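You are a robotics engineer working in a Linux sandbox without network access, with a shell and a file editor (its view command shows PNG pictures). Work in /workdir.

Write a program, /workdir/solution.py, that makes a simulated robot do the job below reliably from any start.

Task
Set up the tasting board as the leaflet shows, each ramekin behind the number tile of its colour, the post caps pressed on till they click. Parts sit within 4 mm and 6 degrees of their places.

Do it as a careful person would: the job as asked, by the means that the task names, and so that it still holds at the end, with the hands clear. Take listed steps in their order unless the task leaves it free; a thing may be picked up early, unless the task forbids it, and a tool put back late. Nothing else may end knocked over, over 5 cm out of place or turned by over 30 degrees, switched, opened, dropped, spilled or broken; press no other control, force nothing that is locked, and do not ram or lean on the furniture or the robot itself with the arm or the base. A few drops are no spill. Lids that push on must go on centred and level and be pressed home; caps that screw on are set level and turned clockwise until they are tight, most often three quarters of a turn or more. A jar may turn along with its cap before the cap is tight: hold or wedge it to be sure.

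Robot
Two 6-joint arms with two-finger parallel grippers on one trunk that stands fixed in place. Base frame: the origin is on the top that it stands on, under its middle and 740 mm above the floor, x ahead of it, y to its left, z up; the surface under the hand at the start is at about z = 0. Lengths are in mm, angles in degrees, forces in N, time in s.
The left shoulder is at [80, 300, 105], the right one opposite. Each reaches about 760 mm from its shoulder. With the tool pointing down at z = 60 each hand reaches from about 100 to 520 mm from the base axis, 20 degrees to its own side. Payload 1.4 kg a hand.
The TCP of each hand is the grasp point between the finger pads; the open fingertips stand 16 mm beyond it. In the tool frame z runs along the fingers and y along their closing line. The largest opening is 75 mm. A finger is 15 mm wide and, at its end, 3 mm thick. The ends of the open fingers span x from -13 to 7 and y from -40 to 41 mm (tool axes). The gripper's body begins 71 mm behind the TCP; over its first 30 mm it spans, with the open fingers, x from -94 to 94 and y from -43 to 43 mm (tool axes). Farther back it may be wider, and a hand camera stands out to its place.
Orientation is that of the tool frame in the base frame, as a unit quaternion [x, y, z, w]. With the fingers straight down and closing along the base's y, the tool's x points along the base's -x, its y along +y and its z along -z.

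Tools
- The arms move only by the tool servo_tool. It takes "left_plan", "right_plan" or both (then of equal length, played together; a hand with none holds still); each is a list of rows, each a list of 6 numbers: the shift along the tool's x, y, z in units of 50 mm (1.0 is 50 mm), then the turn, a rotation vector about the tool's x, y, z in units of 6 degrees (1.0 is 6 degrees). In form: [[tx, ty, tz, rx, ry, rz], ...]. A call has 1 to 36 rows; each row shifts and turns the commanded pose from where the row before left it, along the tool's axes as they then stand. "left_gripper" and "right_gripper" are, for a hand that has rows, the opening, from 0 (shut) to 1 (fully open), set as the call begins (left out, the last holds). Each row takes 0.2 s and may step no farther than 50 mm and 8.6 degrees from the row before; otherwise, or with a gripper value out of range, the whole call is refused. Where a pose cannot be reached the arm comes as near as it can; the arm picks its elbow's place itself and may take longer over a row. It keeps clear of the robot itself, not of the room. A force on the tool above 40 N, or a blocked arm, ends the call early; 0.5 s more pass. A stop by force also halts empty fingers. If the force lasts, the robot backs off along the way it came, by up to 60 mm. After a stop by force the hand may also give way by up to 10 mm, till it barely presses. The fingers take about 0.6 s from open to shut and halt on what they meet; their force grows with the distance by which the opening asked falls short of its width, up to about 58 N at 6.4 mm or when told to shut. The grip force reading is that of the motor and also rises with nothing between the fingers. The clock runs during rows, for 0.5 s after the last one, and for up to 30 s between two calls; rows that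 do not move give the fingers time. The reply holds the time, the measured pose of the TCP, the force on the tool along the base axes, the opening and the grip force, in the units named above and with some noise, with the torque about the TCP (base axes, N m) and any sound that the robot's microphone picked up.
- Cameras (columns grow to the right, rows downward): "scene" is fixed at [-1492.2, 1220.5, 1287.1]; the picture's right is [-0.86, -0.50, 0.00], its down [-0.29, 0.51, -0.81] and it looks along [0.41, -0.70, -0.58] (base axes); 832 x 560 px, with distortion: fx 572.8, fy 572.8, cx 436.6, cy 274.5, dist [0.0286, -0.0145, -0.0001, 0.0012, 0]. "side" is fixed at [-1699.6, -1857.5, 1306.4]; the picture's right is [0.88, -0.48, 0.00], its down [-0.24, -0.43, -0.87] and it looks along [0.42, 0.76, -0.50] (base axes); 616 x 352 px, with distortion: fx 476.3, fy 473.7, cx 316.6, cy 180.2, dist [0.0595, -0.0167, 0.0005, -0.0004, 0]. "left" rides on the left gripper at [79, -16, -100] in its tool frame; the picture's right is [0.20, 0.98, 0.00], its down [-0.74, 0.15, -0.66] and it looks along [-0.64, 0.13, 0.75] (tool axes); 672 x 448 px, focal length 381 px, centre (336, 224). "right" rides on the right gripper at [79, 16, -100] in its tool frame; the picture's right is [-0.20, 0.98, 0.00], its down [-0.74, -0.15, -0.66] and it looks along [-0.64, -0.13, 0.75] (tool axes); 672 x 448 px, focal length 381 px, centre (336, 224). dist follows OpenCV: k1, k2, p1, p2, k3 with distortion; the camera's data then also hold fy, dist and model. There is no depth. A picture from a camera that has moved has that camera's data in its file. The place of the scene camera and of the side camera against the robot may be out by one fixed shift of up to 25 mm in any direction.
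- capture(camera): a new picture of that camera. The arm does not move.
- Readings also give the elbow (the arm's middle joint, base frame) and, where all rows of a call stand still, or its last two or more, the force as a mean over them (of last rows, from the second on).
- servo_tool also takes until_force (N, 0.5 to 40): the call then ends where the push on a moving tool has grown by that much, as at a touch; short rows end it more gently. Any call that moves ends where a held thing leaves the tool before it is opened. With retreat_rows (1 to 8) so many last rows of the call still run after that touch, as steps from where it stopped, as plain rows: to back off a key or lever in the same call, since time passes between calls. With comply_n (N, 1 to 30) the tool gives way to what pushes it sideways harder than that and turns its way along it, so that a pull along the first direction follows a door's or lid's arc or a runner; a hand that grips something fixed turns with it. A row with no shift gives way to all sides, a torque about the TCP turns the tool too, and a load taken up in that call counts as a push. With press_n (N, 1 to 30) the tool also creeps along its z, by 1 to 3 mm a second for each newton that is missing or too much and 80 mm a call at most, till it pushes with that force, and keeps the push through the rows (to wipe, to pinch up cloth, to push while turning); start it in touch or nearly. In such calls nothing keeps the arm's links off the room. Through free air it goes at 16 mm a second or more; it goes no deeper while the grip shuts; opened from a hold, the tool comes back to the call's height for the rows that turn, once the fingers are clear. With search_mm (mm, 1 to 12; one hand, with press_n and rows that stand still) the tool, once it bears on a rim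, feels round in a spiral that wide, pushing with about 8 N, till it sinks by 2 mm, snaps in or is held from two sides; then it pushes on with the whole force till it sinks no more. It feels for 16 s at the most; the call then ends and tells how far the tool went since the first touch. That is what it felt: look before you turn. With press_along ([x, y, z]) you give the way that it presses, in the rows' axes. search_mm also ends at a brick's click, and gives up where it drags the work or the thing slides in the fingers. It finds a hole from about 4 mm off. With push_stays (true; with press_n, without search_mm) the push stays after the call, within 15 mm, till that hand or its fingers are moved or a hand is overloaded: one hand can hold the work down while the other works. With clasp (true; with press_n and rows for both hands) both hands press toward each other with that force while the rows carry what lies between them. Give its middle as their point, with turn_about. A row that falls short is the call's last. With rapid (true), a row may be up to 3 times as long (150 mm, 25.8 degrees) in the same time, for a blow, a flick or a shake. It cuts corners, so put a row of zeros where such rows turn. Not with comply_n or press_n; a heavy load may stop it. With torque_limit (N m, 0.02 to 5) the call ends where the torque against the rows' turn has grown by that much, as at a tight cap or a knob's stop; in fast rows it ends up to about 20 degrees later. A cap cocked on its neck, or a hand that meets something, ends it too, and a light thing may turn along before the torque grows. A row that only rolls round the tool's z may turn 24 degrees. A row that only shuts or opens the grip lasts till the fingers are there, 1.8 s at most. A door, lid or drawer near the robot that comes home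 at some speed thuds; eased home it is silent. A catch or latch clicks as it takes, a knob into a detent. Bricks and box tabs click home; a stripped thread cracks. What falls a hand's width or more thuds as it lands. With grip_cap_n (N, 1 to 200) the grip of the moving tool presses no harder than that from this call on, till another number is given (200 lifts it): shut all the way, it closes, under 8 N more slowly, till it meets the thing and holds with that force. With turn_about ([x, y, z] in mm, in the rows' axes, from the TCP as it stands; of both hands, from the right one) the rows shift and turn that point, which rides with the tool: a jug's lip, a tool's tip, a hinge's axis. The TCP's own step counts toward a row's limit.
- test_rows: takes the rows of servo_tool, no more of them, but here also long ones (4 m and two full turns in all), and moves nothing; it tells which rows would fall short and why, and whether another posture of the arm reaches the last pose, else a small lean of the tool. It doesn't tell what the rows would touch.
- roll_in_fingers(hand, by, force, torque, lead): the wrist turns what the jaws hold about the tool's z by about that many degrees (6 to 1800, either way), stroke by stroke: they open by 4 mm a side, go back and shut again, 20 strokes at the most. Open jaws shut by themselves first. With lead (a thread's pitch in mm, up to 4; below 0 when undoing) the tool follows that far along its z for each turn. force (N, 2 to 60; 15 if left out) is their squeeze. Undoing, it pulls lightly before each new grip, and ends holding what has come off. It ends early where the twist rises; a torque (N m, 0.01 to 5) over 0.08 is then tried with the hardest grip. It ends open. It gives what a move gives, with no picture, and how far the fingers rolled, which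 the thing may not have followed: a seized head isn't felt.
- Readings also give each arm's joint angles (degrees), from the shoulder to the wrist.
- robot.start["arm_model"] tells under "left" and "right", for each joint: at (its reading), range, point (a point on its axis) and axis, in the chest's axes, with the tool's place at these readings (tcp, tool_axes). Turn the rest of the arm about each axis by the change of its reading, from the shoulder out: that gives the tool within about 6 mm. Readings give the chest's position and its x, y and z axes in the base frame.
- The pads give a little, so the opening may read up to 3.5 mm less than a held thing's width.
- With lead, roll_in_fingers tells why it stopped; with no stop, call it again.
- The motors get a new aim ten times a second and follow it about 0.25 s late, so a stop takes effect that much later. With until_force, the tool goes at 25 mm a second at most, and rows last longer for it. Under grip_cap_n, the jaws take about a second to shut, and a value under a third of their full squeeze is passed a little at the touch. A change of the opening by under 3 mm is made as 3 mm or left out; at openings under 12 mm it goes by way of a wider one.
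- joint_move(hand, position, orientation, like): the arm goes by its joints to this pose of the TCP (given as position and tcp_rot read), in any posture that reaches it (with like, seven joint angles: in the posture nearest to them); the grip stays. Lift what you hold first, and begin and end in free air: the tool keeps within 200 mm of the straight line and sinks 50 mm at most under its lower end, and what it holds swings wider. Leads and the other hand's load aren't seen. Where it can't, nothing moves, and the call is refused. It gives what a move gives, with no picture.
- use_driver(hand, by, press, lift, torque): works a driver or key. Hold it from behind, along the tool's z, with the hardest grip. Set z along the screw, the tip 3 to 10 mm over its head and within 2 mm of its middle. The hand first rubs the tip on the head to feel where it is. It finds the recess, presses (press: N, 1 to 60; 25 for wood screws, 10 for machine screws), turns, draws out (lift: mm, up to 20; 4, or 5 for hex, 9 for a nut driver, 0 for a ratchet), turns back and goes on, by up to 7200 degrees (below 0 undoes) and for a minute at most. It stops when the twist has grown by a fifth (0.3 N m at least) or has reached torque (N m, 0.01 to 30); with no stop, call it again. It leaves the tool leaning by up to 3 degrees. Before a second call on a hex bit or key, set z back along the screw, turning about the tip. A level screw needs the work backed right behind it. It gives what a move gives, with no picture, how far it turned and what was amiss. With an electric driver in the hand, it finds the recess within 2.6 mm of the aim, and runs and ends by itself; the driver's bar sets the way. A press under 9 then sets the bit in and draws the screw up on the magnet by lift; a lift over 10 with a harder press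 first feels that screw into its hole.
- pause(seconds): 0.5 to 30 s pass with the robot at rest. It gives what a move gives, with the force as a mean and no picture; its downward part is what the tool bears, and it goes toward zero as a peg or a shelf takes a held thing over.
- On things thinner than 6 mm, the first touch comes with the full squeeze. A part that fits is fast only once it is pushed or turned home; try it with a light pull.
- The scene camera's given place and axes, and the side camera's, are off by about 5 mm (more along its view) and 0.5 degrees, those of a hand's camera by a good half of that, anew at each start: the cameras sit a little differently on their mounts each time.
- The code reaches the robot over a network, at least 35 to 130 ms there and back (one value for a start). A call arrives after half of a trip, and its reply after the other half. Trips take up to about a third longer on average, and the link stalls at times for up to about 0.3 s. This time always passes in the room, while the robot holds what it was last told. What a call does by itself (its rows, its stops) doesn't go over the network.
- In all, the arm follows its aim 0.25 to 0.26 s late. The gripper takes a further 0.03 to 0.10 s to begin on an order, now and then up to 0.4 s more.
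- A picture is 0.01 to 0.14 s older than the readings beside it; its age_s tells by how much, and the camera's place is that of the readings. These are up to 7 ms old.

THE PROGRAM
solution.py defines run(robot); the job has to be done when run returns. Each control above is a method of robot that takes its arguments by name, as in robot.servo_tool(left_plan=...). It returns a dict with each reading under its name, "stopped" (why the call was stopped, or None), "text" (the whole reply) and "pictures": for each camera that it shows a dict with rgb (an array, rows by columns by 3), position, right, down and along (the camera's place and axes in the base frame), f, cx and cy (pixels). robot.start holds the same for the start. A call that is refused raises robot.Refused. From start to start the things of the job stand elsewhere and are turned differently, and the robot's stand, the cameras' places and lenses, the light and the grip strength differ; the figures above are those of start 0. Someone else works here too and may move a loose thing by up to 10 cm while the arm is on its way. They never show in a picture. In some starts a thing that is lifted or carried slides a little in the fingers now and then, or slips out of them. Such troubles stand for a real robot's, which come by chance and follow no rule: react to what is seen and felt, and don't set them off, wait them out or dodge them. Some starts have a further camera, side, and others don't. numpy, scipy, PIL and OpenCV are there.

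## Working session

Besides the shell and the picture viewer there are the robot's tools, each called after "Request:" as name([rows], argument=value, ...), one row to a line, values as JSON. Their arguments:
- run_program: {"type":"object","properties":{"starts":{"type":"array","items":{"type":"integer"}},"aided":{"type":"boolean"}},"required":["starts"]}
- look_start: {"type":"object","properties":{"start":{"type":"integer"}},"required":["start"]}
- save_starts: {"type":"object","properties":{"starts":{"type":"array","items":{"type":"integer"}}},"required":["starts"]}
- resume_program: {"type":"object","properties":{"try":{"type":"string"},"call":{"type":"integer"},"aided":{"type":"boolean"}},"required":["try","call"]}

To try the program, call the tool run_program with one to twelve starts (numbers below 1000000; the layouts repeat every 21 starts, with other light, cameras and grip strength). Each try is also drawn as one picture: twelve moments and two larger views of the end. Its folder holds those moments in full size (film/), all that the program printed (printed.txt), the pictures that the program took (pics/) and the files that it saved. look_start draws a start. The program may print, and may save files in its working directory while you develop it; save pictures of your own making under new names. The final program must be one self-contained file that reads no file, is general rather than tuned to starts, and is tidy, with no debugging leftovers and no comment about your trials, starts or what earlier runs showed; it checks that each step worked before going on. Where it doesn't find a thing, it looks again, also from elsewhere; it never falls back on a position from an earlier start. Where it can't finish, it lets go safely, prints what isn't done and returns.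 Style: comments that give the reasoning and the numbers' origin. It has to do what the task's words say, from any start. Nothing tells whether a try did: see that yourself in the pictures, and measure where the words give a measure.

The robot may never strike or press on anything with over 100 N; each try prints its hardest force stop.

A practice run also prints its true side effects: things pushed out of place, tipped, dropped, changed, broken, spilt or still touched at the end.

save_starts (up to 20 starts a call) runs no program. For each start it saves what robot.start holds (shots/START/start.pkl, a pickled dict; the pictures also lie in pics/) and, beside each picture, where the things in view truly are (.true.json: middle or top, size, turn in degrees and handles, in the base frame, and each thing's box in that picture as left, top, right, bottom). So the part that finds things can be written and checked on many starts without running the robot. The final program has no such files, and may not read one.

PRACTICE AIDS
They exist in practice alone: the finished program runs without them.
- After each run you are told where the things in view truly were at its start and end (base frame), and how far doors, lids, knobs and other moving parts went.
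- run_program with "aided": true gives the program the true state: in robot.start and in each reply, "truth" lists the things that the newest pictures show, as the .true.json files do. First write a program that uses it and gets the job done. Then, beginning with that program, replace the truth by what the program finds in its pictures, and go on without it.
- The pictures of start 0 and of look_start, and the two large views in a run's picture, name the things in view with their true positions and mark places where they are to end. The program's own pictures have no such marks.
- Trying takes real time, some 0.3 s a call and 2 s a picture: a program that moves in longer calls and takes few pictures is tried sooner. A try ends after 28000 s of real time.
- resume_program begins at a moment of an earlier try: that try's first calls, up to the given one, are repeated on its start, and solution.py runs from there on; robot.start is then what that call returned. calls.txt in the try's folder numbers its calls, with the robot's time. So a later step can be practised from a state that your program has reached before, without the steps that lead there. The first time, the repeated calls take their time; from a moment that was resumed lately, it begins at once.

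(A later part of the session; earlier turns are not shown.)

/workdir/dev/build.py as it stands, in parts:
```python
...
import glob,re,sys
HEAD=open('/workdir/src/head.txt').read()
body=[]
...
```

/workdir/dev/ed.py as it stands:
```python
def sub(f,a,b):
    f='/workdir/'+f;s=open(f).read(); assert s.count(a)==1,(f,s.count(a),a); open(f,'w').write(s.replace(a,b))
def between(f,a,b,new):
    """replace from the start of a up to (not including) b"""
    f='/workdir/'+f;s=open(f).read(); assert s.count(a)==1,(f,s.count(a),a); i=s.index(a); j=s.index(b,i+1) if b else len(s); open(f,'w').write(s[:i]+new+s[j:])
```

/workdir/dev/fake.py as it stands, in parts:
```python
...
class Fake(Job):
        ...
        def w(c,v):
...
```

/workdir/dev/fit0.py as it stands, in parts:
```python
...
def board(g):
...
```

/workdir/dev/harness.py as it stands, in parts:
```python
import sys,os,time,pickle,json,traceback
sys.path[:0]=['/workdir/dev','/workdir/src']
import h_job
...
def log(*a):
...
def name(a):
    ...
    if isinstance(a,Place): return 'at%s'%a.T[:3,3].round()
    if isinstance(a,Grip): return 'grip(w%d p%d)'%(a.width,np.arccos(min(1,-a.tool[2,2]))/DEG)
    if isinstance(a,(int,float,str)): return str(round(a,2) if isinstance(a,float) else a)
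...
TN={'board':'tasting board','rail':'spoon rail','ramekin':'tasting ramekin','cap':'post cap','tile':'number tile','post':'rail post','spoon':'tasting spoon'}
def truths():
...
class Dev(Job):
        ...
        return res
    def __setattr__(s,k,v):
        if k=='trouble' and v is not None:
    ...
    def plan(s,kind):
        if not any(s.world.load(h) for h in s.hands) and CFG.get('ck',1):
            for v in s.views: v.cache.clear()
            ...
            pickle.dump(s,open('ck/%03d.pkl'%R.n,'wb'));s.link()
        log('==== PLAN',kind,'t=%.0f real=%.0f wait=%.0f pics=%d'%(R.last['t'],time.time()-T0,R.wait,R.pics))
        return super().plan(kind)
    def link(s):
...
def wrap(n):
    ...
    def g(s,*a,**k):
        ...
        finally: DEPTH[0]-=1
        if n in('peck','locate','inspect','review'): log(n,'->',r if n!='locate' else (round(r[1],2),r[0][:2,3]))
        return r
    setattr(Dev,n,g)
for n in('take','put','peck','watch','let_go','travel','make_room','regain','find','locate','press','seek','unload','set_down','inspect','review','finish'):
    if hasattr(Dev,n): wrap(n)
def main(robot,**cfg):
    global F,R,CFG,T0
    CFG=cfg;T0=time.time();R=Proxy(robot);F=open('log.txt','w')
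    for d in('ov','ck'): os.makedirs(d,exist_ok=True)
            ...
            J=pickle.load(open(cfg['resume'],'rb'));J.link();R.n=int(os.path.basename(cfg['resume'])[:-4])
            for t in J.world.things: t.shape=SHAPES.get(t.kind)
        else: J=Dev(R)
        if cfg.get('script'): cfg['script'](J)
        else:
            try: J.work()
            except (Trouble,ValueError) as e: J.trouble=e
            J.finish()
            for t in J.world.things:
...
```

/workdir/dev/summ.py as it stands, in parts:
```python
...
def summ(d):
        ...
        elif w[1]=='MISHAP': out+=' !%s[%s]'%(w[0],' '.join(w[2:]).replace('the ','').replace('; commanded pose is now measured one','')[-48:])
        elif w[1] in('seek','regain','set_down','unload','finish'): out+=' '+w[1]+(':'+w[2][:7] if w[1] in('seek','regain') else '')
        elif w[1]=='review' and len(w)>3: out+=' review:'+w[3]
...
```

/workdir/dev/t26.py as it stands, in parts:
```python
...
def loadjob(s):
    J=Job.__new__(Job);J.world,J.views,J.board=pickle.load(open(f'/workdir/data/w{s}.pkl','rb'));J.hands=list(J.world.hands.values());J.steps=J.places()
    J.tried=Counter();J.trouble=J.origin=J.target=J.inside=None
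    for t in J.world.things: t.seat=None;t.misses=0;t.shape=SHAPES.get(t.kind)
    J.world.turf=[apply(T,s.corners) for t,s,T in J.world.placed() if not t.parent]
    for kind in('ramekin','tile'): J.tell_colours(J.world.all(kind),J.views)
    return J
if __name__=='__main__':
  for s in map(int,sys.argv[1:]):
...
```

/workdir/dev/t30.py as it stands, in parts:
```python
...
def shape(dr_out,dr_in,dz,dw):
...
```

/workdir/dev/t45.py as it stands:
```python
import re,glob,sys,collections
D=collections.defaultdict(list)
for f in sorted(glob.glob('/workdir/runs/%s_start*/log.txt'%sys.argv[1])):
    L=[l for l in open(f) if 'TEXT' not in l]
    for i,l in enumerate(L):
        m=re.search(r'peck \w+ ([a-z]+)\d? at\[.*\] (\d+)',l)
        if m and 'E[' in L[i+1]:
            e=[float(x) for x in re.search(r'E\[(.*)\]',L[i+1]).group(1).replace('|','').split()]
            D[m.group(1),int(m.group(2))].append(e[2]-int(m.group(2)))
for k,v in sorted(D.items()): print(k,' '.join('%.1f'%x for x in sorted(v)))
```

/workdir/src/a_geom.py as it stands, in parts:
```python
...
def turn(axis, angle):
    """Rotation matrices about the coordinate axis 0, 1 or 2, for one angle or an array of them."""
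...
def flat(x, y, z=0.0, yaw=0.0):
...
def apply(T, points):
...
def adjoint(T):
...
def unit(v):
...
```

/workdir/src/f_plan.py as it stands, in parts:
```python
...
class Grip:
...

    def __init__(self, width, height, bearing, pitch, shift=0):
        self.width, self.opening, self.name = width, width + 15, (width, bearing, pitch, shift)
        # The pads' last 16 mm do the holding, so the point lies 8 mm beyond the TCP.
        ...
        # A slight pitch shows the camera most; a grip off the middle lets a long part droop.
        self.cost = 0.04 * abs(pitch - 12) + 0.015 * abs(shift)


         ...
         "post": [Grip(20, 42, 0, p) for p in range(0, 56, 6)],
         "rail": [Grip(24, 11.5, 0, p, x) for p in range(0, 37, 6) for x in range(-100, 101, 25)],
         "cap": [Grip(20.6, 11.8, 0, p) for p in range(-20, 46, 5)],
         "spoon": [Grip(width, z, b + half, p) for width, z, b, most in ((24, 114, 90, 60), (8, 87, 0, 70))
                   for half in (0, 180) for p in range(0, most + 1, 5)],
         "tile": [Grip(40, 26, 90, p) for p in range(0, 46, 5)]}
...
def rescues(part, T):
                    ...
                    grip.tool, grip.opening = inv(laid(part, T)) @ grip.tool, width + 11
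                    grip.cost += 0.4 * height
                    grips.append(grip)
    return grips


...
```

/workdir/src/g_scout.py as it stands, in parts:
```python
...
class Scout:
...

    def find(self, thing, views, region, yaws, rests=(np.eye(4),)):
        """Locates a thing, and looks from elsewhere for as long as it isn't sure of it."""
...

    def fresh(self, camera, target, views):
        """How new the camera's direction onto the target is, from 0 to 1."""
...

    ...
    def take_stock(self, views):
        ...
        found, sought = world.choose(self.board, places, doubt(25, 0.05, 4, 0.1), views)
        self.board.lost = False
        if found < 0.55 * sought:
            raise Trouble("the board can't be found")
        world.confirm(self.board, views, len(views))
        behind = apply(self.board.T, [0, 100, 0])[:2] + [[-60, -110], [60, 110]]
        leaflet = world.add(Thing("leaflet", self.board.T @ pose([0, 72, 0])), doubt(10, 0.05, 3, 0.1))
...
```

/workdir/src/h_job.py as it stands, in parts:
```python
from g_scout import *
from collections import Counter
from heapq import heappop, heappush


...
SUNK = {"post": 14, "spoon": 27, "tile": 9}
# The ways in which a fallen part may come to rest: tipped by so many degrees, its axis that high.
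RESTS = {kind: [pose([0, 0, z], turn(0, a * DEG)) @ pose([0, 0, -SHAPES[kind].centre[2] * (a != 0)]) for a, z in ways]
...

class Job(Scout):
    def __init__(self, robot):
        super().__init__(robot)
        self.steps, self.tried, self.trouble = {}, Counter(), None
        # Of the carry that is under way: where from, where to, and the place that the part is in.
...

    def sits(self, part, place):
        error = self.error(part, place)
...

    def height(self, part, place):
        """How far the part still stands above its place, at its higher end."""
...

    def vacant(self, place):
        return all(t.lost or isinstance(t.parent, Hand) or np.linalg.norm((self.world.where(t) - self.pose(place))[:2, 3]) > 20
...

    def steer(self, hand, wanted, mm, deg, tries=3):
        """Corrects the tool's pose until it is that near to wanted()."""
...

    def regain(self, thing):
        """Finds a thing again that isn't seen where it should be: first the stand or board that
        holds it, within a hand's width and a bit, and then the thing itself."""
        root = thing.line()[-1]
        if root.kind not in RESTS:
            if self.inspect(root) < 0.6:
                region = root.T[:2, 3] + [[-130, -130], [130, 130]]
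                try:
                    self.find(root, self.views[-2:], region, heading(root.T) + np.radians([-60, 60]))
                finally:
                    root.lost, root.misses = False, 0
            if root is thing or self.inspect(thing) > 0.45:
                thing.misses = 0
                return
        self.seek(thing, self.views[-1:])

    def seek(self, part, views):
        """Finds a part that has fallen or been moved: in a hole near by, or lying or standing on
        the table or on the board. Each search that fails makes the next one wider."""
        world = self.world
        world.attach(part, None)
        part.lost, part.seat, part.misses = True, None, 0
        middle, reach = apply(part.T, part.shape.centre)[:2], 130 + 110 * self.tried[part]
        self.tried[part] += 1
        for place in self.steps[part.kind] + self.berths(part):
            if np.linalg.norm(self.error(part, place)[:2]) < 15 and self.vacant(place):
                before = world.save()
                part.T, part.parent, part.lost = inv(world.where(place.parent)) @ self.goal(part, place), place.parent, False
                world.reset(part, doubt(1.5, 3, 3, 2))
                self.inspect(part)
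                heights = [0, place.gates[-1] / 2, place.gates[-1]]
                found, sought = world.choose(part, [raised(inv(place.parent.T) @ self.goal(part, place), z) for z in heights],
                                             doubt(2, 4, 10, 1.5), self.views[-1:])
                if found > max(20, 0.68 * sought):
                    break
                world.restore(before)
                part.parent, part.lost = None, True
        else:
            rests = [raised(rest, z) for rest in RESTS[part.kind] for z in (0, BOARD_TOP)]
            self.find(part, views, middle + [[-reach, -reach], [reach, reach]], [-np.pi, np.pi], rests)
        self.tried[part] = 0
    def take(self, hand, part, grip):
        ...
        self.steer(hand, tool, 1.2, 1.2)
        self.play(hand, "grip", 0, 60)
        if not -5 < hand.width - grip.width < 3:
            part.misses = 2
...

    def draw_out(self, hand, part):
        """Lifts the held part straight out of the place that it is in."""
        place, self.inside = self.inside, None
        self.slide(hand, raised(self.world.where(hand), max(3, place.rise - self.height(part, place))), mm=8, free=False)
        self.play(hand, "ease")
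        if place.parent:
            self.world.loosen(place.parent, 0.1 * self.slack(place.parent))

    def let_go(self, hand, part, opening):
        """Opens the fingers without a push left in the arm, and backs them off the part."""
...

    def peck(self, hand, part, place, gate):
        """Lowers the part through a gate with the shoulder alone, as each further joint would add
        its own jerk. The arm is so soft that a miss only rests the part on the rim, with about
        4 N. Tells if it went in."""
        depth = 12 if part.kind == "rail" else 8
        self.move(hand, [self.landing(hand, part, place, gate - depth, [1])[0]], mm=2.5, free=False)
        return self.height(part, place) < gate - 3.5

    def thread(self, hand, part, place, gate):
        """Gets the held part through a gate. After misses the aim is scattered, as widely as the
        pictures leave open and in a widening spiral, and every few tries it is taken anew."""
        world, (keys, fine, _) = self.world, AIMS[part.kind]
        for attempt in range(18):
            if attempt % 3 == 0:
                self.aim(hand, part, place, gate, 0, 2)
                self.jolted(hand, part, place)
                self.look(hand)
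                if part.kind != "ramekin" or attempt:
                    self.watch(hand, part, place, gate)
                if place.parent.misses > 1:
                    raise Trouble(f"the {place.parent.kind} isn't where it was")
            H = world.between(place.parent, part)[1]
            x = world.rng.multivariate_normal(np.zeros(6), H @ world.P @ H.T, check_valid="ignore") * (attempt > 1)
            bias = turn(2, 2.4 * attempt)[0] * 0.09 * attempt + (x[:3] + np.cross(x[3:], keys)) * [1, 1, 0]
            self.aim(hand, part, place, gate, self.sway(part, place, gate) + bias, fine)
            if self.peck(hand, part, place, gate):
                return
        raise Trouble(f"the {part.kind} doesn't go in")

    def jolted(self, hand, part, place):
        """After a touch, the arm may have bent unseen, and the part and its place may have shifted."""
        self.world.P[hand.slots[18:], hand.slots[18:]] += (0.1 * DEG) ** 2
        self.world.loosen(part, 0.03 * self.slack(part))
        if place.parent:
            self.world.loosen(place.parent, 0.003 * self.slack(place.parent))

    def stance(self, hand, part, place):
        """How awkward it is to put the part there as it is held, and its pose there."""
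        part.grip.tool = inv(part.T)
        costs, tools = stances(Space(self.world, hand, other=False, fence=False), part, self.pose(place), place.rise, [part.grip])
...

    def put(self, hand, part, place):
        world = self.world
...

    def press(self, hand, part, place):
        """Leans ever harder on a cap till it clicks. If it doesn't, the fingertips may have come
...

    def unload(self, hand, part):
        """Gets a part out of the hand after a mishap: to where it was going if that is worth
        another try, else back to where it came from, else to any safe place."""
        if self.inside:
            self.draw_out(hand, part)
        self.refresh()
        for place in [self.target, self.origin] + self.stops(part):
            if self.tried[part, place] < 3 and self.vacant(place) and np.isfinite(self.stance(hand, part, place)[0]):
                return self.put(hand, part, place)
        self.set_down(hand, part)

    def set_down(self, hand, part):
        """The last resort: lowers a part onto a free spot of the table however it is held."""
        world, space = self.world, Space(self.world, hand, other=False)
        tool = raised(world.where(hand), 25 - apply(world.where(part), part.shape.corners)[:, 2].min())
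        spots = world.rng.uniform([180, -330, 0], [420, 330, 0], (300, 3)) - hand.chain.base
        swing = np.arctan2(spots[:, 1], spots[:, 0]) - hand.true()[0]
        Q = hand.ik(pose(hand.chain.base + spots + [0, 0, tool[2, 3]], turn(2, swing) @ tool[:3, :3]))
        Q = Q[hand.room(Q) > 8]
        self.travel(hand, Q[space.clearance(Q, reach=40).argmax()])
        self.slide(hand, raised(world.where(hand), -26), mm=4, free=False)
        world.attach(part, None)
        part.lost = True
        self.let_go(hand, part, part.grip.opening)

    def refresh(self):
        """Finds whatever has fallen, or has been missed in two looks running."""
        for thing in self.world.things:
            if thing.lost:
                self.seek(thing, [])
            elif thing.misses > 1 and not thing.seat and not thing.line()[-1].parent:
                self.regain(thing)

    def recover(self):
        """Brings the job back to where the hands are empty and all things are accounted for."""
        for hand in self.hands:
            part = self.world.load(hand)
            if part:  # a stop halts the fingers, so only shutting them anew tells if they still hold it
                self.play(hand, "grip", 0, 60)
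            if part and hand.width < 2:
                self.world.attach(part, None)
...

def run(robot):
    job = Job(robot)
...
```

```bash
cd /workdir && python3 dev/t45.py 020 2>&1 | cut -c1-420; cat > /tmp/e1.py <<'EOF'
import sys;sys.path.insert(0,'/workdir/dev')
from ed import *
f='src/h_job.py'
between(f,'# The ways in which a fallen part may come to rest','class Job(Scout)','''# The slants in degrees at which a fallen part is looked for; it may lean on something.
SLANTS = {"ramekin": range(0, 181, 15), "post": [0, *range(30, 151, 12)], "rail": range(0, 31, 3),
          "cap": range(0, 181, 30), "spoon": range(20, 161, 7), "tile": range(0, 91, 15)}


def rests(part):
    """The ways in which a part may come to rest: on the table, a stand, the board or the ramekins."""
    R = turn(int(part.kind == "rail"), np.radians(SLANTS[part.kind]))
    R = np.vstack([R, R @ turn(1, np.pi / 2)]) if part.kind == "tile" else R
    return [raised(T, z - apply(T, part.shape.corners)[:, 2].min())
            for T in pose(R=R) @ pose(-part.shape.centre) for z in (0, 12, BOARD_TOP, 50)]


''')
between(f,'    def sits(self','    def height(self','''    def sits(self, part, place, spin=5.5):
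        """Whether the part is in that place, and turned from it by no more than so many degrees."""
        error = self.error(part, place)
        return not part.lost and max(np.linalg.norm(error[:3]) / 3.5, np.hypot(*error[3:5]) / (5 * DEG), abs(error[5]) / (spin * DEG)) < 1

''')
between(f,'    def vacant(self','    def steer(self','''    def vacant(self, place, part):
        return all(t is part or t.lost or np.linalg.norm((self.world.where(t) - self.pose(place))[:2, 3]) > 20
                   for t in self.world.all(place.kind))

    def berths(self, part, spins=(0,)):
        """The places in the stand that such parts come in."""
        return [Place(part.kind, stand, seat @ flat(0, 0, 0, a * DEG), (SUNK[part.kind],))
                for stand in self.world.all(part.kind + " stand") for seat in SEATS[part.kind] for a in spins]

    def spots(self, part, rests, count):
        """Free places on the table for a part that rests in one of those ways."""
        world = self.world
        T = np.array([pose([x, y, 0]) @ world.rng.choice(rests) for x in range(170, 480, 20) for y in range(-280, 290, 20)])
        wide, near = Space(world, self.hands[0], [part], other=False).solids, Solids(world.placed([part]))
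        T = T[(wide.gaps(part.shape, raised(T, 30), 40) > 5) & (near.gaps(part.shape, T, 40) > 18)]
        return [Place(part.kind, None, U) for U in world.rng.permutation(T)[:count]]

    def stops(self, part):
        """Places to stand a part on its way, to take it anew with another grip or hand. Spoons and
        tiles can't stand by themselves, but a spoon goes into its stand turned anyhow."""
        berths = self.berths(part, range(0, 360, 45) if part.kind == "spoon" else [0])
        return berths + self.spots(part, [flat(0, 0, 0, heading(self.board.T))], 30 * (part.kind not in ("spoon", "tile")))

    def plan(self, kind):
        """The next carry towards having all parts of a kind in their places: hand, part, grip and
        where to; or None if they are all there. What has fallen over is first stood up again, for
        which it may have to be laid down another way round."""
        parts, goals = self.world.all(kind), self.steps[kind]
        for part in parts:
            T = self.world.where(part)
            if T[2, 2] < np.cos(12 * DEG) and kind in LYING:
                beds = [flat(0, 0, LYING[kind][0], a * DEG) @ laid(part, T) for a in range(0, 360, 10)]
                goals = [place for place in goals + self.stops(part) if self.vacant(place, part)]
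                return self.search([part], GRIPS[kind] + rescues(part, T), goals, lambda: self.spots(part, beds, 20))
        return self.search(parts, GRIPS[kind], goals, lambda: self.stops(parts[0]))

    def search(self, parts, grips, goals, more):
        """The first of the easiest series of carries (by A*) that gets the parts to the goals.
        more() gives places where they may stop on the way."""
        world, kind = self.world, parts[0].kind
        known, stops, start = {}, [], tuple(self.home(part) for part in parts)
        # A grip that has been tried on a part before counts against itself, and a little against its hand.
        worn = np.array([[[self.tried[part, hand, grip.name] for grip in grips] for hand in self.hands] for part in parts])
        worn = 0.5 * worn + 0.3 * worn.sum(2, keepdims=True) ** 2

        def apart(one, other):
            return np.linalg.norm((self.pose(one) - self.pose(other))[:3, 3])

        def ways(place, others):
            near = frozenset(p for p in others if apart(p, place) < 170)
            if (place, near) not in known:
                extra = [(None, SHAPES[kind], self.pose(p)) for p in near]
                spaces = [Space(world, hand, parts, other=False, fence=False, extra=extra) for hand in self.hands]
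                costs, tools = zip(*[stances(space, parts[0], self.pose(place), place.rise, grips) for space in spaces])
                known[place, near] = np.array(costs), np.array(tools)
            return known[place, near]

        def carries(i, state, places):
            others = state[:i] + state[i + 1:]
            take, tools = ways(state[i], others)
            for place in places if np.isfinite(take.min()) else ():
                if place is not state[i] and all(apart(p, place) > 40 for p in others):
                    cost = take + ways(place, others)[0] + worn[i]
                    h, k = np.unravel_index(cost.argmin(), cost.shape)
                    grip = copy(grips[k])
                    grip.tool = inv(self.goal(parts[i], state[i])) @ tools[h, k]
                    # Any carry has its risk, and every gate adds to it, as does a carry that must follow.
                    risk = 2.5 + len(place.gates) * (apart(state[i], place) > 4) + 5 * (place in goals and place not in self.steps[kind])
                    if np.isfinite(cost[h, k]):
                        yield cost[h, k] + risk, (self.hands[h], parts[i], grip, place)

        own = [[place for place in goals if place.colour in (None, part.colour)] for part in parts]
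        for greed in (7, 20):  # the cost expected for each part that is left; the second finds long series sooner
            heap, count, done = [(0, 0, 0, start, None)], 0, set()
            while heap and len(done) < 200:
                _, _, spent, state, first = heappop(heap)
                wrong = [place not in places for place, places in zip(state, own)]
                key = frozenset(zip((part.colour for part in parts), state))
                if not any(wrong):
                    return first
                if key in done:
                    continue
                done.add(key)
                for i in range(len(parts)):
                    if wrong[i] or kind == "spoon":  # a spoon may have to move on to a hole farther off
                        options = list(carries(i, state, own[i]))
                        if wrong[i] and all(cost > 9 for cost, _ in options):
                            stops = stops or more()
                            options += carries(i, state, stops)
                        for cost, carry in options:
                            left, count = sum(wrong) - wrong[i] + (carry[3] not in goals), count + 1
                            heappush(heap, (spent + cost + greed * left, count, spent + cost,
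                                            state[:i] + (carry[3],) + state[i + 1:], first or carry))
        raise Trouble(f"no way is found to get every {kind} to its place")

''')
between(f,'    def regain(self','    def draw_out(self','''    def regain(self, thing):
        """Finds a thing again that isn't seen where it should be: first the stand or board that
        holds it, within a hand's width and a bit, and then the thing itself."""
        root, thing.gauged = thing.line()[-1], False
        if root.kind not in SLANTS:
            if self.inspect(root)[0] < 0.6:
                try:
                    self.find(root, self.views[-2:], around(root, 130), heading(root.T) + np.radians([-60, 60]))
                finally:
                    root.lost, root.misses = False, 0
            if thing.kind == "spoon":
                self.gauge(thing)
            if root is thing or self.inspect(thing)[0] > 0.45:
                thing.misses = 0
                return
        self.seek(thing, self.views[-1:])

    def lodged(self, part, place):
        """Looks whether a lost part is in that place, perhaps only part of the way down."""
        world, before = self.world, self.world.save()
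        T = inv(place.parent.T) @ self.goal(part, place)
        if part.kind == "spoon":
            T = T @ flat(0, 0, 0, self.error(part, place)[5])
        part.T, part.parent, part.lost = T, place.parent, False
        world.reset(part, doubt(1.5, 3, 3, 2))
        found, sought = world.choose(part, raised([T] * 3, np.linspace(0, place.gates[-1], 3)), doubt(2, 4, 10, 1.5), self.inspect(part)[1])
        if found < max(20, 0.68 * sought):
            world.restore(before)
            part.parent, part.lost = None, True
        return not part.lost

    def seek(self, part, views):
        """Finds a part that has fallen or been moved: in a hole near by, or else wherever it has
        come to rest, first roughly and then from near by. Each search that fails widens the next."""
        world, anyhow = self.world, ([-np.pi, np.pi], rests(part))
        world.attach(part, None)
        part.lost, part.seat, part.misses, part.gauged = True, None, 0, False
        self.tried[part] += 1
        if not any(np.hypot(*self.error(part, place)[:2]) < 15 and self.vacant(place, part) and self.lodged(part, place)
                   for place in self.steps[part.kind] + self.berths(part)):
            last = part.T
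            try:
                self.find(part, views, around(part, min(40 + 90 * self.tried[part], 330)), *anyhow)
                views = self.find(part, self.inspect(part, 2, 2)[1], around(part, 28), *anyhow, looks=2)
            except Trouble:
                part.T, part.lost = last, True
                raise
            if part.kind in TOPS:
                self.tell_ends(part, views)
            self.level(part)
        self.tried[part] = 0

    def level(self, part):
        """A part that seems to stand or lie nearly flat on the table or the board does so exactly."""
        T, (x, y, _) = part.T, apply(part.T, part.shape.centre)
        ways = [flat(x, y, 0, heading(T))]
        if part.kind in LYING:
            ways.append(flat(x, y, LYING[part.kind][0], np.arctan2(T[1, 2], T[0, 2])) @ laid(part, T))
        for U in (raised(way, z) for way in ways for z in (0, BOARD_TOP)):
            if np.abs(apply(U, part.shape.corners) - apply(T, part.shape.corners))[:, 2].max() < 3.5:
                self.world.measure(None, part, U, np.linalg.inv(carried(doubt(50, 0.4, 90, 0.2), pose(R=U[:3, :3]))))

    def take(self, hand, part, grip):
        world = self.world
        tool = lambda: world.where(part) @ grip.tool
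        away = lambda: backed(tool(), apply(world.where(part), part.shape.corners)[:, 2].max())
        self.tried[part, hand, grip.name] += 1
        self.origin = self.home(part)
        self.travel(hand, hand.ik(away()), 150, [hand.ik(tool())], grip.opening)
        part.misses = 0
        self.look(hand)
        if not part.misses:
            self.steer(hand, away, 4, 2)
            self.slide(hand, raised(tool(), 5), mm=16)
            self.look(hand)
        if part.misses:
            part.misses = 2
            self.slide(hand, away(), mm=16)
            raise Trouble(f"the {part.kind} isn't where it was")
        if grip.low:  # only fingertips that are right down on the table get hold of something so thin
            self.steer(hand, lambda: raised(tool(), 4), 1.5, 1.2)
            self.slide(hand, raised(tool(), -3), mm=4, free=False)
            self.play(hand, "ease")
        else:
            self.steer(hand, tool, 1.2, 1.2)
        self.play(hand, "grip", 0, grip.force)
        part.gauged, grip.reading = False, hand.width
        if not -5 < hand.width - grip.width < 3:
            part.misses = 2
            self.let_go(hand, part, grip.opening)
            raise Trouble(f"the fingers missed the {part.kind}")
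        # The pads draw the part to their middle and square it up; a spoon's bowl may stay askew.
        world.attach(part, hand)
        askew = (5 if part.kind == "spoon" else 0.5) * DEG
        world.loosen(part, carried(np.diag(np.square([0.3, 2, 0.3, 0.04, 0.01, 0.04])), part.T))
        to_tool = adjoint(inv(grip.tool))
        world.measure(hand, part, inv(grip.tool), to_tool.T @ np.diag([0, 0.3 ** -2, 0, askew ** -2, 0, askew ** -2]) @ to_tool)
        part.seat, part.grip, self.inside = None, grip, self.origin

''')
between(f,'    def peck(self','    def jolted(self','''    def peck(self, hand, part, place, gate):
        """Lowers the part through a gate with the shoulder alone, as each further joint would add
        its own jerk. The arm is so soft that a miss only rests the part on the rim, with about
        4 N, which bends it by 1 to 3 mm more than the readings show. Tells if it went in."""
        depth = 12 if part.kind == "rail" else 8
        self.move(hand, [self.landing(hand, part, place, gate - depth, [1])[0]], mm=2.5, free=False)
        if 1.8 < gate - self.height(part, place) < 5.5:
            self.move(hand, [self.landing(hand, part, place, gate - depth - 3, [1])[0]], mm=2.5, free=False)
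        if part.kind == "rail" and gate - self.height(part, place) > 4.5:  # one end may hang, turning it in the fingers
            self.jolted(hand, part, place)
            self.look(hand)
        return gate - self.height(part, place) > 4.5

    def thread(self, hand, part, place, gate):
        """Gets the held part through a gate. After misses the aim is scattered, as widely as the
        pictures leave open and in a widening spiral, and every few tries it is taken anew."""
        world, (keys, fine, _) = self.world, AIMS[part.kind]
        for attempt in range(18):
            if abs(hand.width - part.grip.reading) > 3:
                raise Trouble(f"the {part.kind} has turned in the fingers")
            if attempt % 3 == 0:
                self.aim(hand, part, place, gate, 0, 2)
                self.jolted(hand, part, place)
                self.look(hand)
                if part.kind != "ramekin" or attempt:
                    self.watch(hand, part, place, gate)
                if place.parent.misses > 1:
                    raise Trouble(f"the {place.parent.kind} isn't where it was")
            H = world.between(place.parent, part)[1]
            x = world.rng.multivariate_normal(np.zeros(6), H @ world.P @ H.T, check_valid="ignore") * (attempt > 1)
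            bias = turn(2, 2.4 * attempt)[0] * 0.09 * attempt + (x[:3] + np.cross(x[3:], keys)) * [1, 1, 0]
            bias += self.sway(part, place, gate)
            bias -= unit(keys) * (bias * unit(keys)).sum(1).mean()  # the part can't stretch
            self.aim(hand, part, place, gate, bias, fine)
            if self.peck(hand, part, place, gate):
                return
        raise Trouble(f"the {part.kind} doesn't go in")

''')
between(f,'    def put(self','    def press(self','''    def bring(self, hand, part, place):
        """Carries the held part to a place and through its gates."""
        world = self.world
        self.draw_out(hand, part)
        cost, like = self.stance(hand, part, place)
        if np.isinf(cost):
            raise Trouble(f"the {part.kind} can't be put there as it is held")
        self.travel(hand, hand.ik(raised(like, place.rise) @ inv(part.T)), 0, self.last_postures(hand, part, like))
        world.loosen(part, 0.1 * self.slack(part))
        self.look(hand)
        if place.parent and place.parent.misses:
            place.parent.misses = 2
            raise Trouble(f"the {place.parent.kind} isn't where it was")
        self.inside = place
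        for gate in place.gates:
            self.thread(hand, part, place, gate)

    def put(self, hand, part, place):
        world, final = self.world, place in self.steps[part.kind]
        self.tried[part, place] += 1
        hand.arm.clicked = False
        if not (part.kind == "spoon" and self.sits(part, place, 25)):  # such a spoon is turned where it stands
            self.bring(hand, part, place)
        self.slide(hand, raised(self.goal(part, place), -1) @ inv(part.T), mm=4, free=False)
        self.play(hand, "push", apply(world.where(part), part.shape.centre), 4)
        if part.kind == "cap" and final:
            self.press(hand, part, place)
        elif self.height(part, place) > 1.5:
            self.play(hand, "push", apply(world.where(part), part.shape.centre), 9)
        self.play(hand, "ease")
        self.jolted(hand, part, place)
        self.look(hand)
        if place.gates and self.height(part, place) > 3:
            raise Trouble(f"the {part.kind} doesn't go all the way down")
        world.attach(part, place.parent)
        self.inside, part.misses, part.gauged = None, 0, False
        if final:
            part.T, part.seat = inv(self.board.T) @ self.goal(part, place), place
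        else:
            world.loosen(part, self.slack(part))
        self.let_go(hand, part, part.grip.opening)
        self.look(hand)
        part.misses *= 2  # if it isn't seen now, it is looked for at once

''')
sub(f,'''        place, self.inside = self.inside, None
        self.slide(hand, raised(self.world.where(hand), max(3, place.rise - self.height(part, place))), mm=8, free=False)
        self.play(hand, "ease")
        if place.parent:
            self.world.loosen(place.parent, 0.1 * self.slack(place.parent))
''','''        place, self.inside = self.inside, None
        if place:
            self.slide(hand, raised(self.world.where(hand), max(3, place.rise - self.height(part, place))), mm=8, free=False)
            self.play(hand, "ease")
        if place and place.parent:
            self.world.loosen(place.parent, 0.1 * self.slack(place.parent))
''')
sub(f,'"""Lifts the held part straight out of the place that it is in."""','"""Lifts the held part straight out of the place that it is in, if any."""')
sub(f,'''                self.play(hand, "grip", 0, 60)
                self.world.attach(part, hand)''','''                self.play(hand, "grip", 0, part.grip.force)
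                self.world.attach(part, hand)''')
between(f,'    def unload(self','def run(robot)','''    def unload(self, hand, part):
        """Gets a part out of the hand after a mishap: to where it was going if that is worth
        another try, else back to where it came from, else to any safe place."""
        self.draw_out(hand, part)
        self.refresh()
        self.world.loosen(part, self.slack(part))
        self.gauge(part) if part.kind == "spoon" else self.inspect(part)
        self.look(hand)
        for place in [self.target, self.origin] + self.stops(part):
            if self.tried[part, place] < 3 and self.vacant(place, part) and np.isfinite(self.stance(hand, part, place)[0]):
                return self.put(hand, part, place)
        self.set_down(hand, part)

    def set_down(self, hand, part):
        """The last resort: takes a part, however it is held, over a free spot of the table and lowers it."""
        world, space = self.world, Space(self.world, hand, other=False)
        self.draw_out(hand, part)
        tool = raised(world.where(hand), 25 - apply(world.where(part), part.shape.corners)[:, 2].min())
        spots = world.rng.uniform([180, -330, 0], [420, 330, 0], (300, 3)) - hand.chain.base
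        swing = np.arctan2(spots[:, 1], spots[:, 0]) - hand.true()[0]
        Q = hand.ik(pose(hand.chain.base + spots + [0, 0, tool[2, 3]], turn(2, swing) @ tool[:3, :3]))
        Q = Q[hand.room(Q) > 8]
        self.travel(hand, Q[space.clearance(Q, reach=40).argmax()])
        self.lower(hand, part)

    def lower(self, hand, part):
        """Lowers a part onto whatever is under it and lets it go; how it ends up is yet to be seen."""
        world = self.world
        Q = hand.ik(raised([world.where(hand)] * 100, -2.0 * np.arange(100)))
        Q = Q[np.logical_and.accumulate(hand.room(Q) > 2)]
        free = np.logical_and.accumulate(Space(world, hand, fence=False).clearance(Q) > -3).sum()
        try:
            self.slide(hand, raised(world.where(hand), -2.0 * free), mm=6, free=False)
        finally:
            world.attach(part, None)
            part.lost, self.inside = True, None
            self.let_go(hand, part, part.grip.opening)

    def refresh(self):
        """Finds whatever has fallen, or has been missed in two looks running."""
        for thing in self.world.things:
            if thing.lost:
                self.seek(thing, [])
            elif thing.misses > 1 and thing.seat in (None, self.target) and not thing.line()[-1].parent:
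                self.regain(thing)

    def recover(self):
        """Brings the job back to where the hands are empty and all things are accounted for."""
        for hand in self.hands:
            part = self.world.load(hand)
            if part:  # a stop halts the fingers, so only shutting them anew tells if they still hold it
                self.play(hand, "grip", 0, part.grip.force)
                part.grip.reading = hand.width
            if part and hand.width < 2:
                self.world.attach(part, None)
                part.lost, self.inside = True, None
                self.slide(hand, raised(self.world.where(hand), 15))
            elif part:
                self.unload(hand, part)
        self.refresh()

    def check_spoons(self):
        """Nothing keeps a spoon from turning in its hole, so each is measured before it is taken and
        after it is let go. Over 3 degrees off it is put right; with each try a little more will do."""
        for spoon in self.world.all("spoon"):
            if not spoon.gauged:
                self.gauge(spoon)
                if spoon.seat:
                    self.tried[spoon, "gauge"] += 1
                    spoon.seat = spoon.seat if self.sits(spoon, spoon.seat, min(4.5, 2.5 + self.tried[spoon, "gauge"] / 2)) else None

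    def step(self, kind):
        """Carries parts till all of the kind are in place, and tells if they are."""
        mishaps = 0
        for _ in range(50):
            try:
                self.recover()
                if kind == "spoon":
                    self.check_spoons()
                carry = self.plan(kind)
                if carry is None:
                    return True
                hand, part, grip, self.target = carry
                self.tried[part, self.target] = 0
                self.take(hand, part, grip)
                self.put(hand, part, self.target)
            except (Trouble, ValueError) as trouble:  # a pose beyond the arm's length gives a ValueError
                self.trouble, mishaps = trouble, mishaps + 1
                if mishaps > 14:
                    break
        return False

    def review(self):
        """Looks once more at every part on the board, and tells if all are as they should be."""
        parts = [thing for thing in self.world.things if thing.seat]
        for part in parts:
            part.misses, part.gauged = 1, False
        self.check_spoons()
        for part in parts:
            if part.misses and self.inspect(part, 3)[0] < 0.35:
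                self.seek(part, self.views[-3:])
            if part.seat and not self.sits(part, part.seat):
                self.inspect(part)
                part.seat = part.seat if self.sits(part, part.seat) else None
        return all(part.seat for part in parts)

    def work(self):
        self.survey()
        self.steps = self.places()
        for _ in range(3):
            if not all(self.step(kind) for kind in self.steps) or self.review():
                break

    def finish(self):
        """Leaves the hands empty and clear of everything, and tells what isn't done."""
        for hand in sorted(self.hands, key=lambda hand: not self.world.load(hand)):
            for rid in (self.set_down, self.set_down, self.lower, self.lower):
                try:
                    if self.world.load(hand):
                        rid(hand, self.world.load(hand))
                    self.make_room(hand)
                    break
                except (Trouble, ValueError) as trouble:
                    self.trouble = self.trouble or trouble
        left = {kind: len(places) - sum(bool(t.seat) for t in self.world.all(kind)) for kind, places in self.steps.items()}
        if left and not any(left.values()):
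            print("The tasting board is set up.")
        else:
            print("Not in place:", ", ".join(f"{kind} x {n}" for kind, n in left.items() if n) or "any part", f"({self.trouble}).")


''')
sub(f,'''def rests(part):''','''def around(thing, reach):
    """The corners of a square about a thing on the table."""
    return apply(thing.T, thing.shape.centre)[:2] + [[-reach, -reach], [reach, reach]]


def rests(part):''')
sub(f,'''    def spots(self, part, rests, count):''','''    def spots(self, part, ways, count):''')
sub(f,'world.rng.choice(rests)','world.rng.choice(ways)')
f='src/g_scout.py'
between(f,'    def find(self','    def fresh(self','''    def find(self, thing, views, region, yaws, rests=(np.eye(4),), looks=8):
        """Locates a thing, and looks from elsewhere for as long as it isn't sure of it."""
        grid = np.stack(np.meshgrid(*[np.arange(a, b, 25) for a, b in region.T], [8, 28]), -1).reshape(-1, 3)
        grid = grid[Solids(self.world.placed([thing])).gap(grid).min(0) > 0]
        views, thing.lost = list(views), True
        for attempt in range(looks + 1):
            guess, share = self.locate(thing, views[-4 * (len(rests) > 1):], region, yaws, rests) if views else (None, 0)
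            if not thing.lost:
                return views
            points = grid[self.unseen(grid, views)]
            if share > 0.5 and (attempt % 2 == 0 or not len(points)):
                points = apply(guess, thing.shape.skin[1][:, :3]) + [0, 0, 2]
            elif not len(points):
                points = np.vstack([grid, [*region.mean(0), 55]])
            about = self.world.rng.choice(points) if views else points.mean(0)
            if attempt < looks:
                self.show(points, points[np.linalg.norm(points - about, axis=1) < 130].mean(0), views)
        raise Trouble(f"the {thing.kind} can't be found")

''')
f='src/f_plan.py'
sub(f,'''        self.cost = 0.04 * abs(pitch - 12) + 0.015 * abs(shift)
''','''        self.cost, self.low = 0.04 * abs(pitch - 12) + 0.015 * abs(shift), False
''')
sub(f,'''    def __init__(self, width, height, bearing, pitch, shift=0):
        self.width, self.opening, self.name = width, width + 15, (width, bearing, pitch, shift)''','''    def __init__(self, width, height, bearing, pitch, shift=0, force=60):
        self.width, self.opening, self.force, self.name = width, width + 15, force, (width, bearing, pitch, shift)''')
sub(f,'''         "spoon": [Grip(width, z, b + half, p) for width, z, b, most in ((24, 114, 90, 60), (8, 87, 0, 70))
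''','''         # Held hard by its edges, a spoon's bowl would creep round until it lay flat between the pads.
         "spoon": [Grip(width, z, b + half, p, 0, force) for width, z, b, most, force in ((24, 114, 90, 60, 20), (8, 87, 0, 70, 60))
''')
sub(f,'''for p in range(0, 37, 6) for x in range(-100, 101, 25)]''','''for p in range(-12, 43, 6) for x in range(-100, 101, 25)]''')
sub(f,'''                    grip.cost += 0.4 * height
                    grips.append(grip)
    return grips
''','''                    grip.cost, grip.low = grip.cost + 0.4 * height, height > 0
                    grips.append(grip)
    pads = np.array([grip.tool @ pose([0, grip.width / 2, 0]) for grip in grips])
    return [grip for grip, gap in zip(grips, part.shape.solid.gaps(FINGERS[1], pads, 1)) if gap > -1]
''')
EOF
python3 /tmp/e1.py && cd src && python3 -c "import h_job"
```

```text
('cap', 10) -9.9 -9.6 -9.6 -9.5 -9.1 -9.1 -8.8 -8.8 -8.7 -8.6 -8.5 -8.4 -8.3 -7.5 -7.5 -7.3 -7.1 -4.8
('post', 14) -13.7 -12.2 -10.0 -9.3 -9.2 -8.7 -8.6 -8.0 -7.8 -6.6 -6.5 -6.5 -6.3 -5.3 -5.3 -5.1 -4.7 -4.3 -4.2 -4.0 -3.3 -3.2 -2.8 -2.7 -2.5 -2.5 -2.3 -2.2 -1.7 -1.6 -1.3 -1.0 -0.9 -0.8 -0.8 -0.7 -0.6 -0.4 -0.3 -0.2 -0.2 -0.1 0.1 0.2 0.3 0.4
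('rail', 22) -18.2 -13.5 -13.2 -12.9 -12.8 -12.1 -11.6 -9.5 -9.1 -8.3 -7.8 -7.7 -7.6 -6.8 -6.7 -6.7 -6.3 -6.0 -5.1 -4.7 -2.6 -2.5 -2.4 -2.2 -2.0 -2.0 -1.9 -1.8 -1.5 -1.2 -0.8 -0.7 -0.4 -0.3 -0.1 -0.0 0.2 0.3 0.3 0.5 0.7 1.0 2.4
('ramekin', 8) -9.3 -9.2 -8.9 -8.6 -8.4 -8.3 -8.2 -8.1 -8.1 -8.0 -8.0 -8.0 -7.8 -7.8 -7.8 -7.8 -7.8 -7.8 -7.7 -7.6 -7.5 -7.5 -7.4 -7.1 -7.0 -7.0 -6.9 -6.7 -6.4 -6.1 -6.1 -5.9 -5.9 -5.7 -5.6 -5.6 -5.3 -5.3 -5.3 -5.2 -5.0 -4.9 -4.8 -4.5 -4.5 -4.1 -3.0 -3.0 -3.0 -2.9 -2.9 -2.9 -2.3 -2.2 -1.7 -1.7 -1.0
('spoon', 8) -9.7 -9.5 -9.2 -9.1 -9.0 -8.9 -8.9 -8.8 -8.7 -8.6 -8.4 -8.3 -8.1 -7.8 -7.8 -7.8 -7.8 -7.7 -7.6 -7.5 -7.1 -6.7 -6.6 -6.6 -6.5 -6.4 -6.3 -5.9 -5.8 -5.7 -5.6 -5.5 -5.3 -5.3 -4.5 -2.0 -1.4 -1.3 -1.2 -1.2 -1.2 -1.1 -0.6 -0.5 -0.5 -0.2 -0.1 -0.1 -0.0 0.2 0.2 0.3 0.3 0.4 0.5 0.6 0.6 1.0 1.5 4.9
('spoon', 27) -27.3 -5.9 -2.6 -0.3
('spoon', 70) -13.1 -12.4 -12.1 -11.5 -11.3 -11.3 -11.2 -10.7 -9.9 -9.9 -9.7 -8.8 -8.7 -8.5 -8.4 -8.3 -8.3 -7.8 -7.8 -7.7 -7.6 -7.3 -6.8 -6.8 -6.7 -6.5 -6.5 -6.4 -5.9 -5.7 -5.5 -5.5 -5.1 -4.9 -4.5 -3.9 -2.0 -1.8 -1.8 -1.8 -1.5 -1.5 -1.3 -1.3 -1.3 -1.2 -1.2 -1.2 -1.1 -0.8 0.0
('tile', 9) -10.0 -9.3 -9.2 -9.2 -8.8 -8.8 -8.7 -8.4 -8.4 -8.3 -8.1 -7.7 -7.7 -7.1 -7.0 -7.0 -6.9 -6.8 -6.5 -6.4 -6.2 -6.2 -5.9 -5.0 -2.3 -1.8 -1.7 -1.6 -1.4 -1.3 -1.3 -1.0 -0.8 -0.0 0.5
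```

```bash
cd /workdir && cat > /tmp/e2.py <<'EOF'
import sys;sys.path.insert(0,'/workdir/dev')
from ed import *
f='src/h_job.py'
between(f,'    def check_spoons(self',None,'''    def check_spoons(self):
        """Nothing keeps a spoon from turning in its hole, so each is measured before it is taken and
        after it is let go. Over 3 degrees off it is put right; with each try a little more will do."""
        def askew(spoon):
            return spoon.seat and not self.sits(spoon, spoon.seat, min(5, 3 + self.tried[spoon, "turn"] / 2))

        for spoon in self.world.all("spoon"):
            if not spoon.gauged or askew(spoon):
                self.gauge(spoon)
            if askew(spoon):
                spoon.seat = None
                self.tried[spoon, "turn"] += 1

    @contextmanager
    def guarded(self):
        """Notes a mishap and goes on. A pose beyond the arm's length gives a ValueError."""
        try:
            yield
        except (Trouble, ValueError) as trouble:
            self.troubles.append(str(trouble))

    def step(self, kind):
        """Carries parts till all of the kind are in place, and tells if they are."""
        patience = len(self.troubles) + 15
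        for _ in range(50):
            with self.guarded():
                self.recover()
                if kind == "spoon":
                    self.check_spoons()
                carry = self.plan(kind)
                if carry is None:
                    return True
                hand, part, grip, self.target = carry
                self.tried[part, self.target] = 0
                self.take(hand, part, grip)
                self.put(hand, part, self.target)
            if len(self.troubles) >= patience:
                break
        return False

    def review(self):
        """Looks once more at every part on the board, and tells if all are as they should be."""
        parts = [thing for thing in self.world.things if thing.seat]
        for part in parts:
            part.misses, part.gauged = 1, False
        self.check_spoons()
        for part in parts:
            if part.misses and self.inspect(part, 3)[0] < 0.35:
                self.seek(part, self.views[-3:])
            if part.seat and not self.sits(part, part.seat):
                self.inspect(part)
                part.seat = part.seat if self.sits(part, part.seat) else None
        return all(part.seat for part in parts)

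    def work(self):
        self.survey()
        self.steps = self.places()
        for _ in range(5):
            with self.guarded():
                if not all(self.step(kind) for kind in self.steps) or self.review():
                    break

    def finish(self):
        """Leaves the hands empty and clear of everything, and tells what isn't done."""
        why = self.troubles[-1:]
        for hand in sorted(self.hands, key=lambda hand: not self.world.load(hand)):
            for rid in (self.set_down, self.set_down, self.lower, self.lower):
                with self.guarded():
                    if self.world.load(hand):
                        rid(hand, self.world.load(hand))
                    self.make_room(hand)
                    break
        left = {kind: len(places) - sum(bool(t.seat) for t in self.world.all(kind)) for kind, places in self.steps.items()}
        if left and not any(left.values()):
            print("The tasting board is set up.")
        else:
            print("Not in place: " + (", ".join(f"{kind} x {n}" for kind, n in left.items() if n) or "every part"), *why, sep="; ")


def run(robot):
    job = Job(robot)
    with job.guarded():
        job.work()
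    job.finish()
''')
sub(f,'self.steps, self.tried, self.trouble = {}, Counter(), None','self.steps, self.tried, self.troubles = {}, Counter(), []')
sub(f,'from collections import Counter\n','from collections import Counter\nfrom contextlib import contextmanager\n')
sub('src/head.txt','from collections import Counter\n','from collections import Counter\nfrom contextlib import contextmanager\n')
sub('src/g_scout.py','''        self.board.lost = False
        if found < 0.55 * sought:
            raise Trouble("the board can't be found")
''','''        self.board.lost = False
        if found < 0.55 * sought:
            views = self.find(self.board, [], self.REGION, facing)
        world.turf.append(apply(self.board.T, self.board.shape.corners))
''')
f='dev/harness.py'
between(f,'    def __setattr__','    def put(','''    @contextmanager
    def guarded(s):
        with Job.guarded(s):
            try: yield
            except (Trouble,ValueError) as v:
                log('MISHAP',v)
                if not isinstance(v,Trouble): log(''.join(traceback.format_exception(v)))
                raise
    def dump(s,tag=''):
        for v in s.views: v.cache.clear()
        s.robot=None
        for h in s.hands: h.arm.robot=None
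        pickle.dump(s,open('ck/%03d%s.pkl'%(R.n,tag),'wb'));s.link()
    def true_of(s,part):
        c=apply(s.world.where(part),part.shape.centre)
        P=sorted([t for t in truths() if t['name']==TN[part.kind]],key=lambda t:np.linalg.norm(t['centre']-c))
        for t in truths():
            if t['name']==TN['board']: s.B=t
        if P and hasattr(s,'B'):
            TB=flat(*s.B['centre'][:2],0,s.B['yaw']*DEG);T=inv(s.board.T)@s.world.where(part)
            log('  TRUE',part.kind,apply(inv(TB),P[0]['centre']),'yaw %.1f'%(P[0]['yaw']-s.B['yaw']),P[0].get('size'),'est',apply(inv(s.board.T),c),'%.1f'%(heading(T)/DEG),'axis',T[:3,2])
    def gauge(s,spoon):
        super().gauge(spoon);s.true_of(spoon)
    def seek(s,part,views):
        try: super().seek(part,views)
        finally: s.dump('s');s.true_of(part);log('  at',apply(s.world.where(part),part.shape.centre),'axis',s.world.where(part)[:3,2])
    def travel(s,hand,goal,*a,**k):
        part=s.world.load(hand)
        if part and s.tried['drop',part.kind]<CFG.get('drops',{}).get(part.kind,0) and RNG.random()<(.5 if TURNS[part.kind]!=9 and len(s.steps[part.kind])>2 else .8):
            s.dropping=hand
        try: return super().travel(hand,goal,*a,**k)
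        finally: s.dropping=None
    def move(s,hand,path,**k):
        if getattr(s,'dropping',None) is hand:
            s.dropping=None;part=s.world.load(hand);s.tried['drop',part.kind]+=1
            Q=np.vstack([hand.true(),path]);d=np.append(0,np.linalg.norm(np.diff(Q,axis=0)*Space.LEVER,axis=1).cumsum());x=RNG.uniform(.05,1)*d[-1]
            super().move(hand,np.vstack([Q[1:][d[1:]<x],[np.interp(x,d,c) for c in Q.T]]),**k)
            s.play(hand,'grip',hand.width+5);raise Trouble('DEVDROP')
        return super().move(hand,path,**k)
    def step(s,kind):
        ok=super().step(kind)
        while not ok and CFG.get('drops') and kind in('ramekin','cap','spoon','tile'):
            bad=[t for t in s.world.things if t.kind in SLANTS and not t.parent and(t.lost or t.T[2,2]<.97)]
            if not bad: break
            log('GIVEUP',name(bad[0]));bad[0].kind='junk';bad[0].misses=0
            if bad[0].lost: bad[0].lost=False;bad[0].shape=None
            ok=super().step(kind)
        return ok
    def regain(s,thing):
        if thing.kind=='junk': thing.misses=0
        else: super().regain(thing)
''')
between(f,"        if not any(s.world.load(h) for h in s.hands) and CFG","        log('==== PLAN'","        if CFG.get('ck',1): s.dump()\n")
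sub(f,"log(n,'->',r if n!='locate' else (round(r[1],2),r[0][:2,3]))","log(n,'->',(round(r[1],2),r[0][:3,3]) if n=='locate' else round(r[0],2) if n=='inspect' else r)")
sub(f,"'inspect','review','finish')","'inspect','review','finish','gauge','lower','lodged')")
sub(f,'''            try: J.work()
            except (Trouble,ValueError) as e: J.trouble=e
''','''            with J.guarded(): J.work()
''')
sub(f,"global F,R,CFG,T0\n","global F,R,CFG,T0,RNG\n    RNG=np.random.default_rng(int(abs(robot.start['left_position'][0])*10)+cfg.get('seed',0))\n")
sub(f,"'grip(w%d p%d)'%(a.width,np.arccos(min(1,-a.tool[2,2]))/DEG)","'grip(w%d%s p%d)'%(a.width,'L'*a.low,np.arccos(np.clip(-a.tool[2,2],-1,1))/DEG)")
f='dev/t26.py'
sub(f,"J.trouble=J.origin","J.troubles=[];J.origin")
sub(f,"t.misses=0;t.shape=SHAPES.get(t.kind)\n","t.misses=0;t.gauged=False;t.shape=SHAPES.get(t.kind)\n    for t in J.world.all('spoon'):\n        if J.world.where(t)[0,1]<0: t.T=t.T@flat(0,0,0,np.pi)\n")
f='dev/fake.py'
between(f,"    def __setattr__","if __name__","""    def gauge(s,spoon):
        s.world.choose=lambda *a:(100,100);super().gauge(spoon)
    @contextmanager
    def guarded(s):
        n=len(s.troubles)
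        with Job.guarded(s): yield
        if len(s.troubles)>n: s.out+=' !!'+s.troubles[-1]
""")
sub('dev/t37.py',"t.shape=SHAPES.get(t.kind)\n","t.shape=SHAPES.get(t.kind,t.shape);t.gauged=getattr(t,'gauged',False)\n    J.troubles=[]\n")
sub('dev/summ.py',"elif w[1] in('seek','regain','set_down','unload','finish')","elif w[1] in('seek','regain','set_down','unload','finish','GIVEUP')")
EOF
python3 /tmp/e2.py && cd dev && grep -n '"size"\|yaw' ../shots/0/pics/000_left.true.json | head -3 | cut -c1-600; OMP_NUM_THREADS=1 python3 fake.py 0
```

```text
1:{"time_s": 0.0, "things": [{"name": "tasting board", "centre": [449.0, 32.0, 12.0], "size": [348.0, 140.0, 24.0], "yaw": -82.0, "tilt": 0, "foot_top_z": [0.0, 24.0], "box": [0, 0, 205, 203]}, {"name": "tasting ramekin", "centre": [483.0, 275.0, 17.0], "size": [54.0, 54.0, 34.0], "yaw": -99.0, "tilt": 0, "foot_top_z": [0.0, 34.0], "box": [248, 156, 335, 248]}, {"name": "number tile", "centre": [250.0, 114.0, 23.0], "size": [40.0, 6.0, 36.0], "yaw": -98.0, "tilt": 0, "foot_top_z": [5.0, 41.0]}, {"name": "tasting spoon", "centre": [441.0, -375.0, 70.0], "size": [24.0, 8.0, 131.0], "yaw": -59.0,
The tasting board is set up.
0 Lra11 Lra11 Lra24 Lra36 Rpo23(0.4) Rpo11 Lpo41(0.2) Lra36(0.4) Lca19(0.2) Rca39(0.2) Rsp45(0.2)(0.2) Rsp50(0.2)(0.2) Rsp60(0.2)(0.2) Lsp49(0.1)(0.1) Rsp60(0.2)(0.2) Lti5(0.2) Rti5(0.2) Lti10(0.2) Lti15(0.2) revTrue calls 368 168 21s
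```

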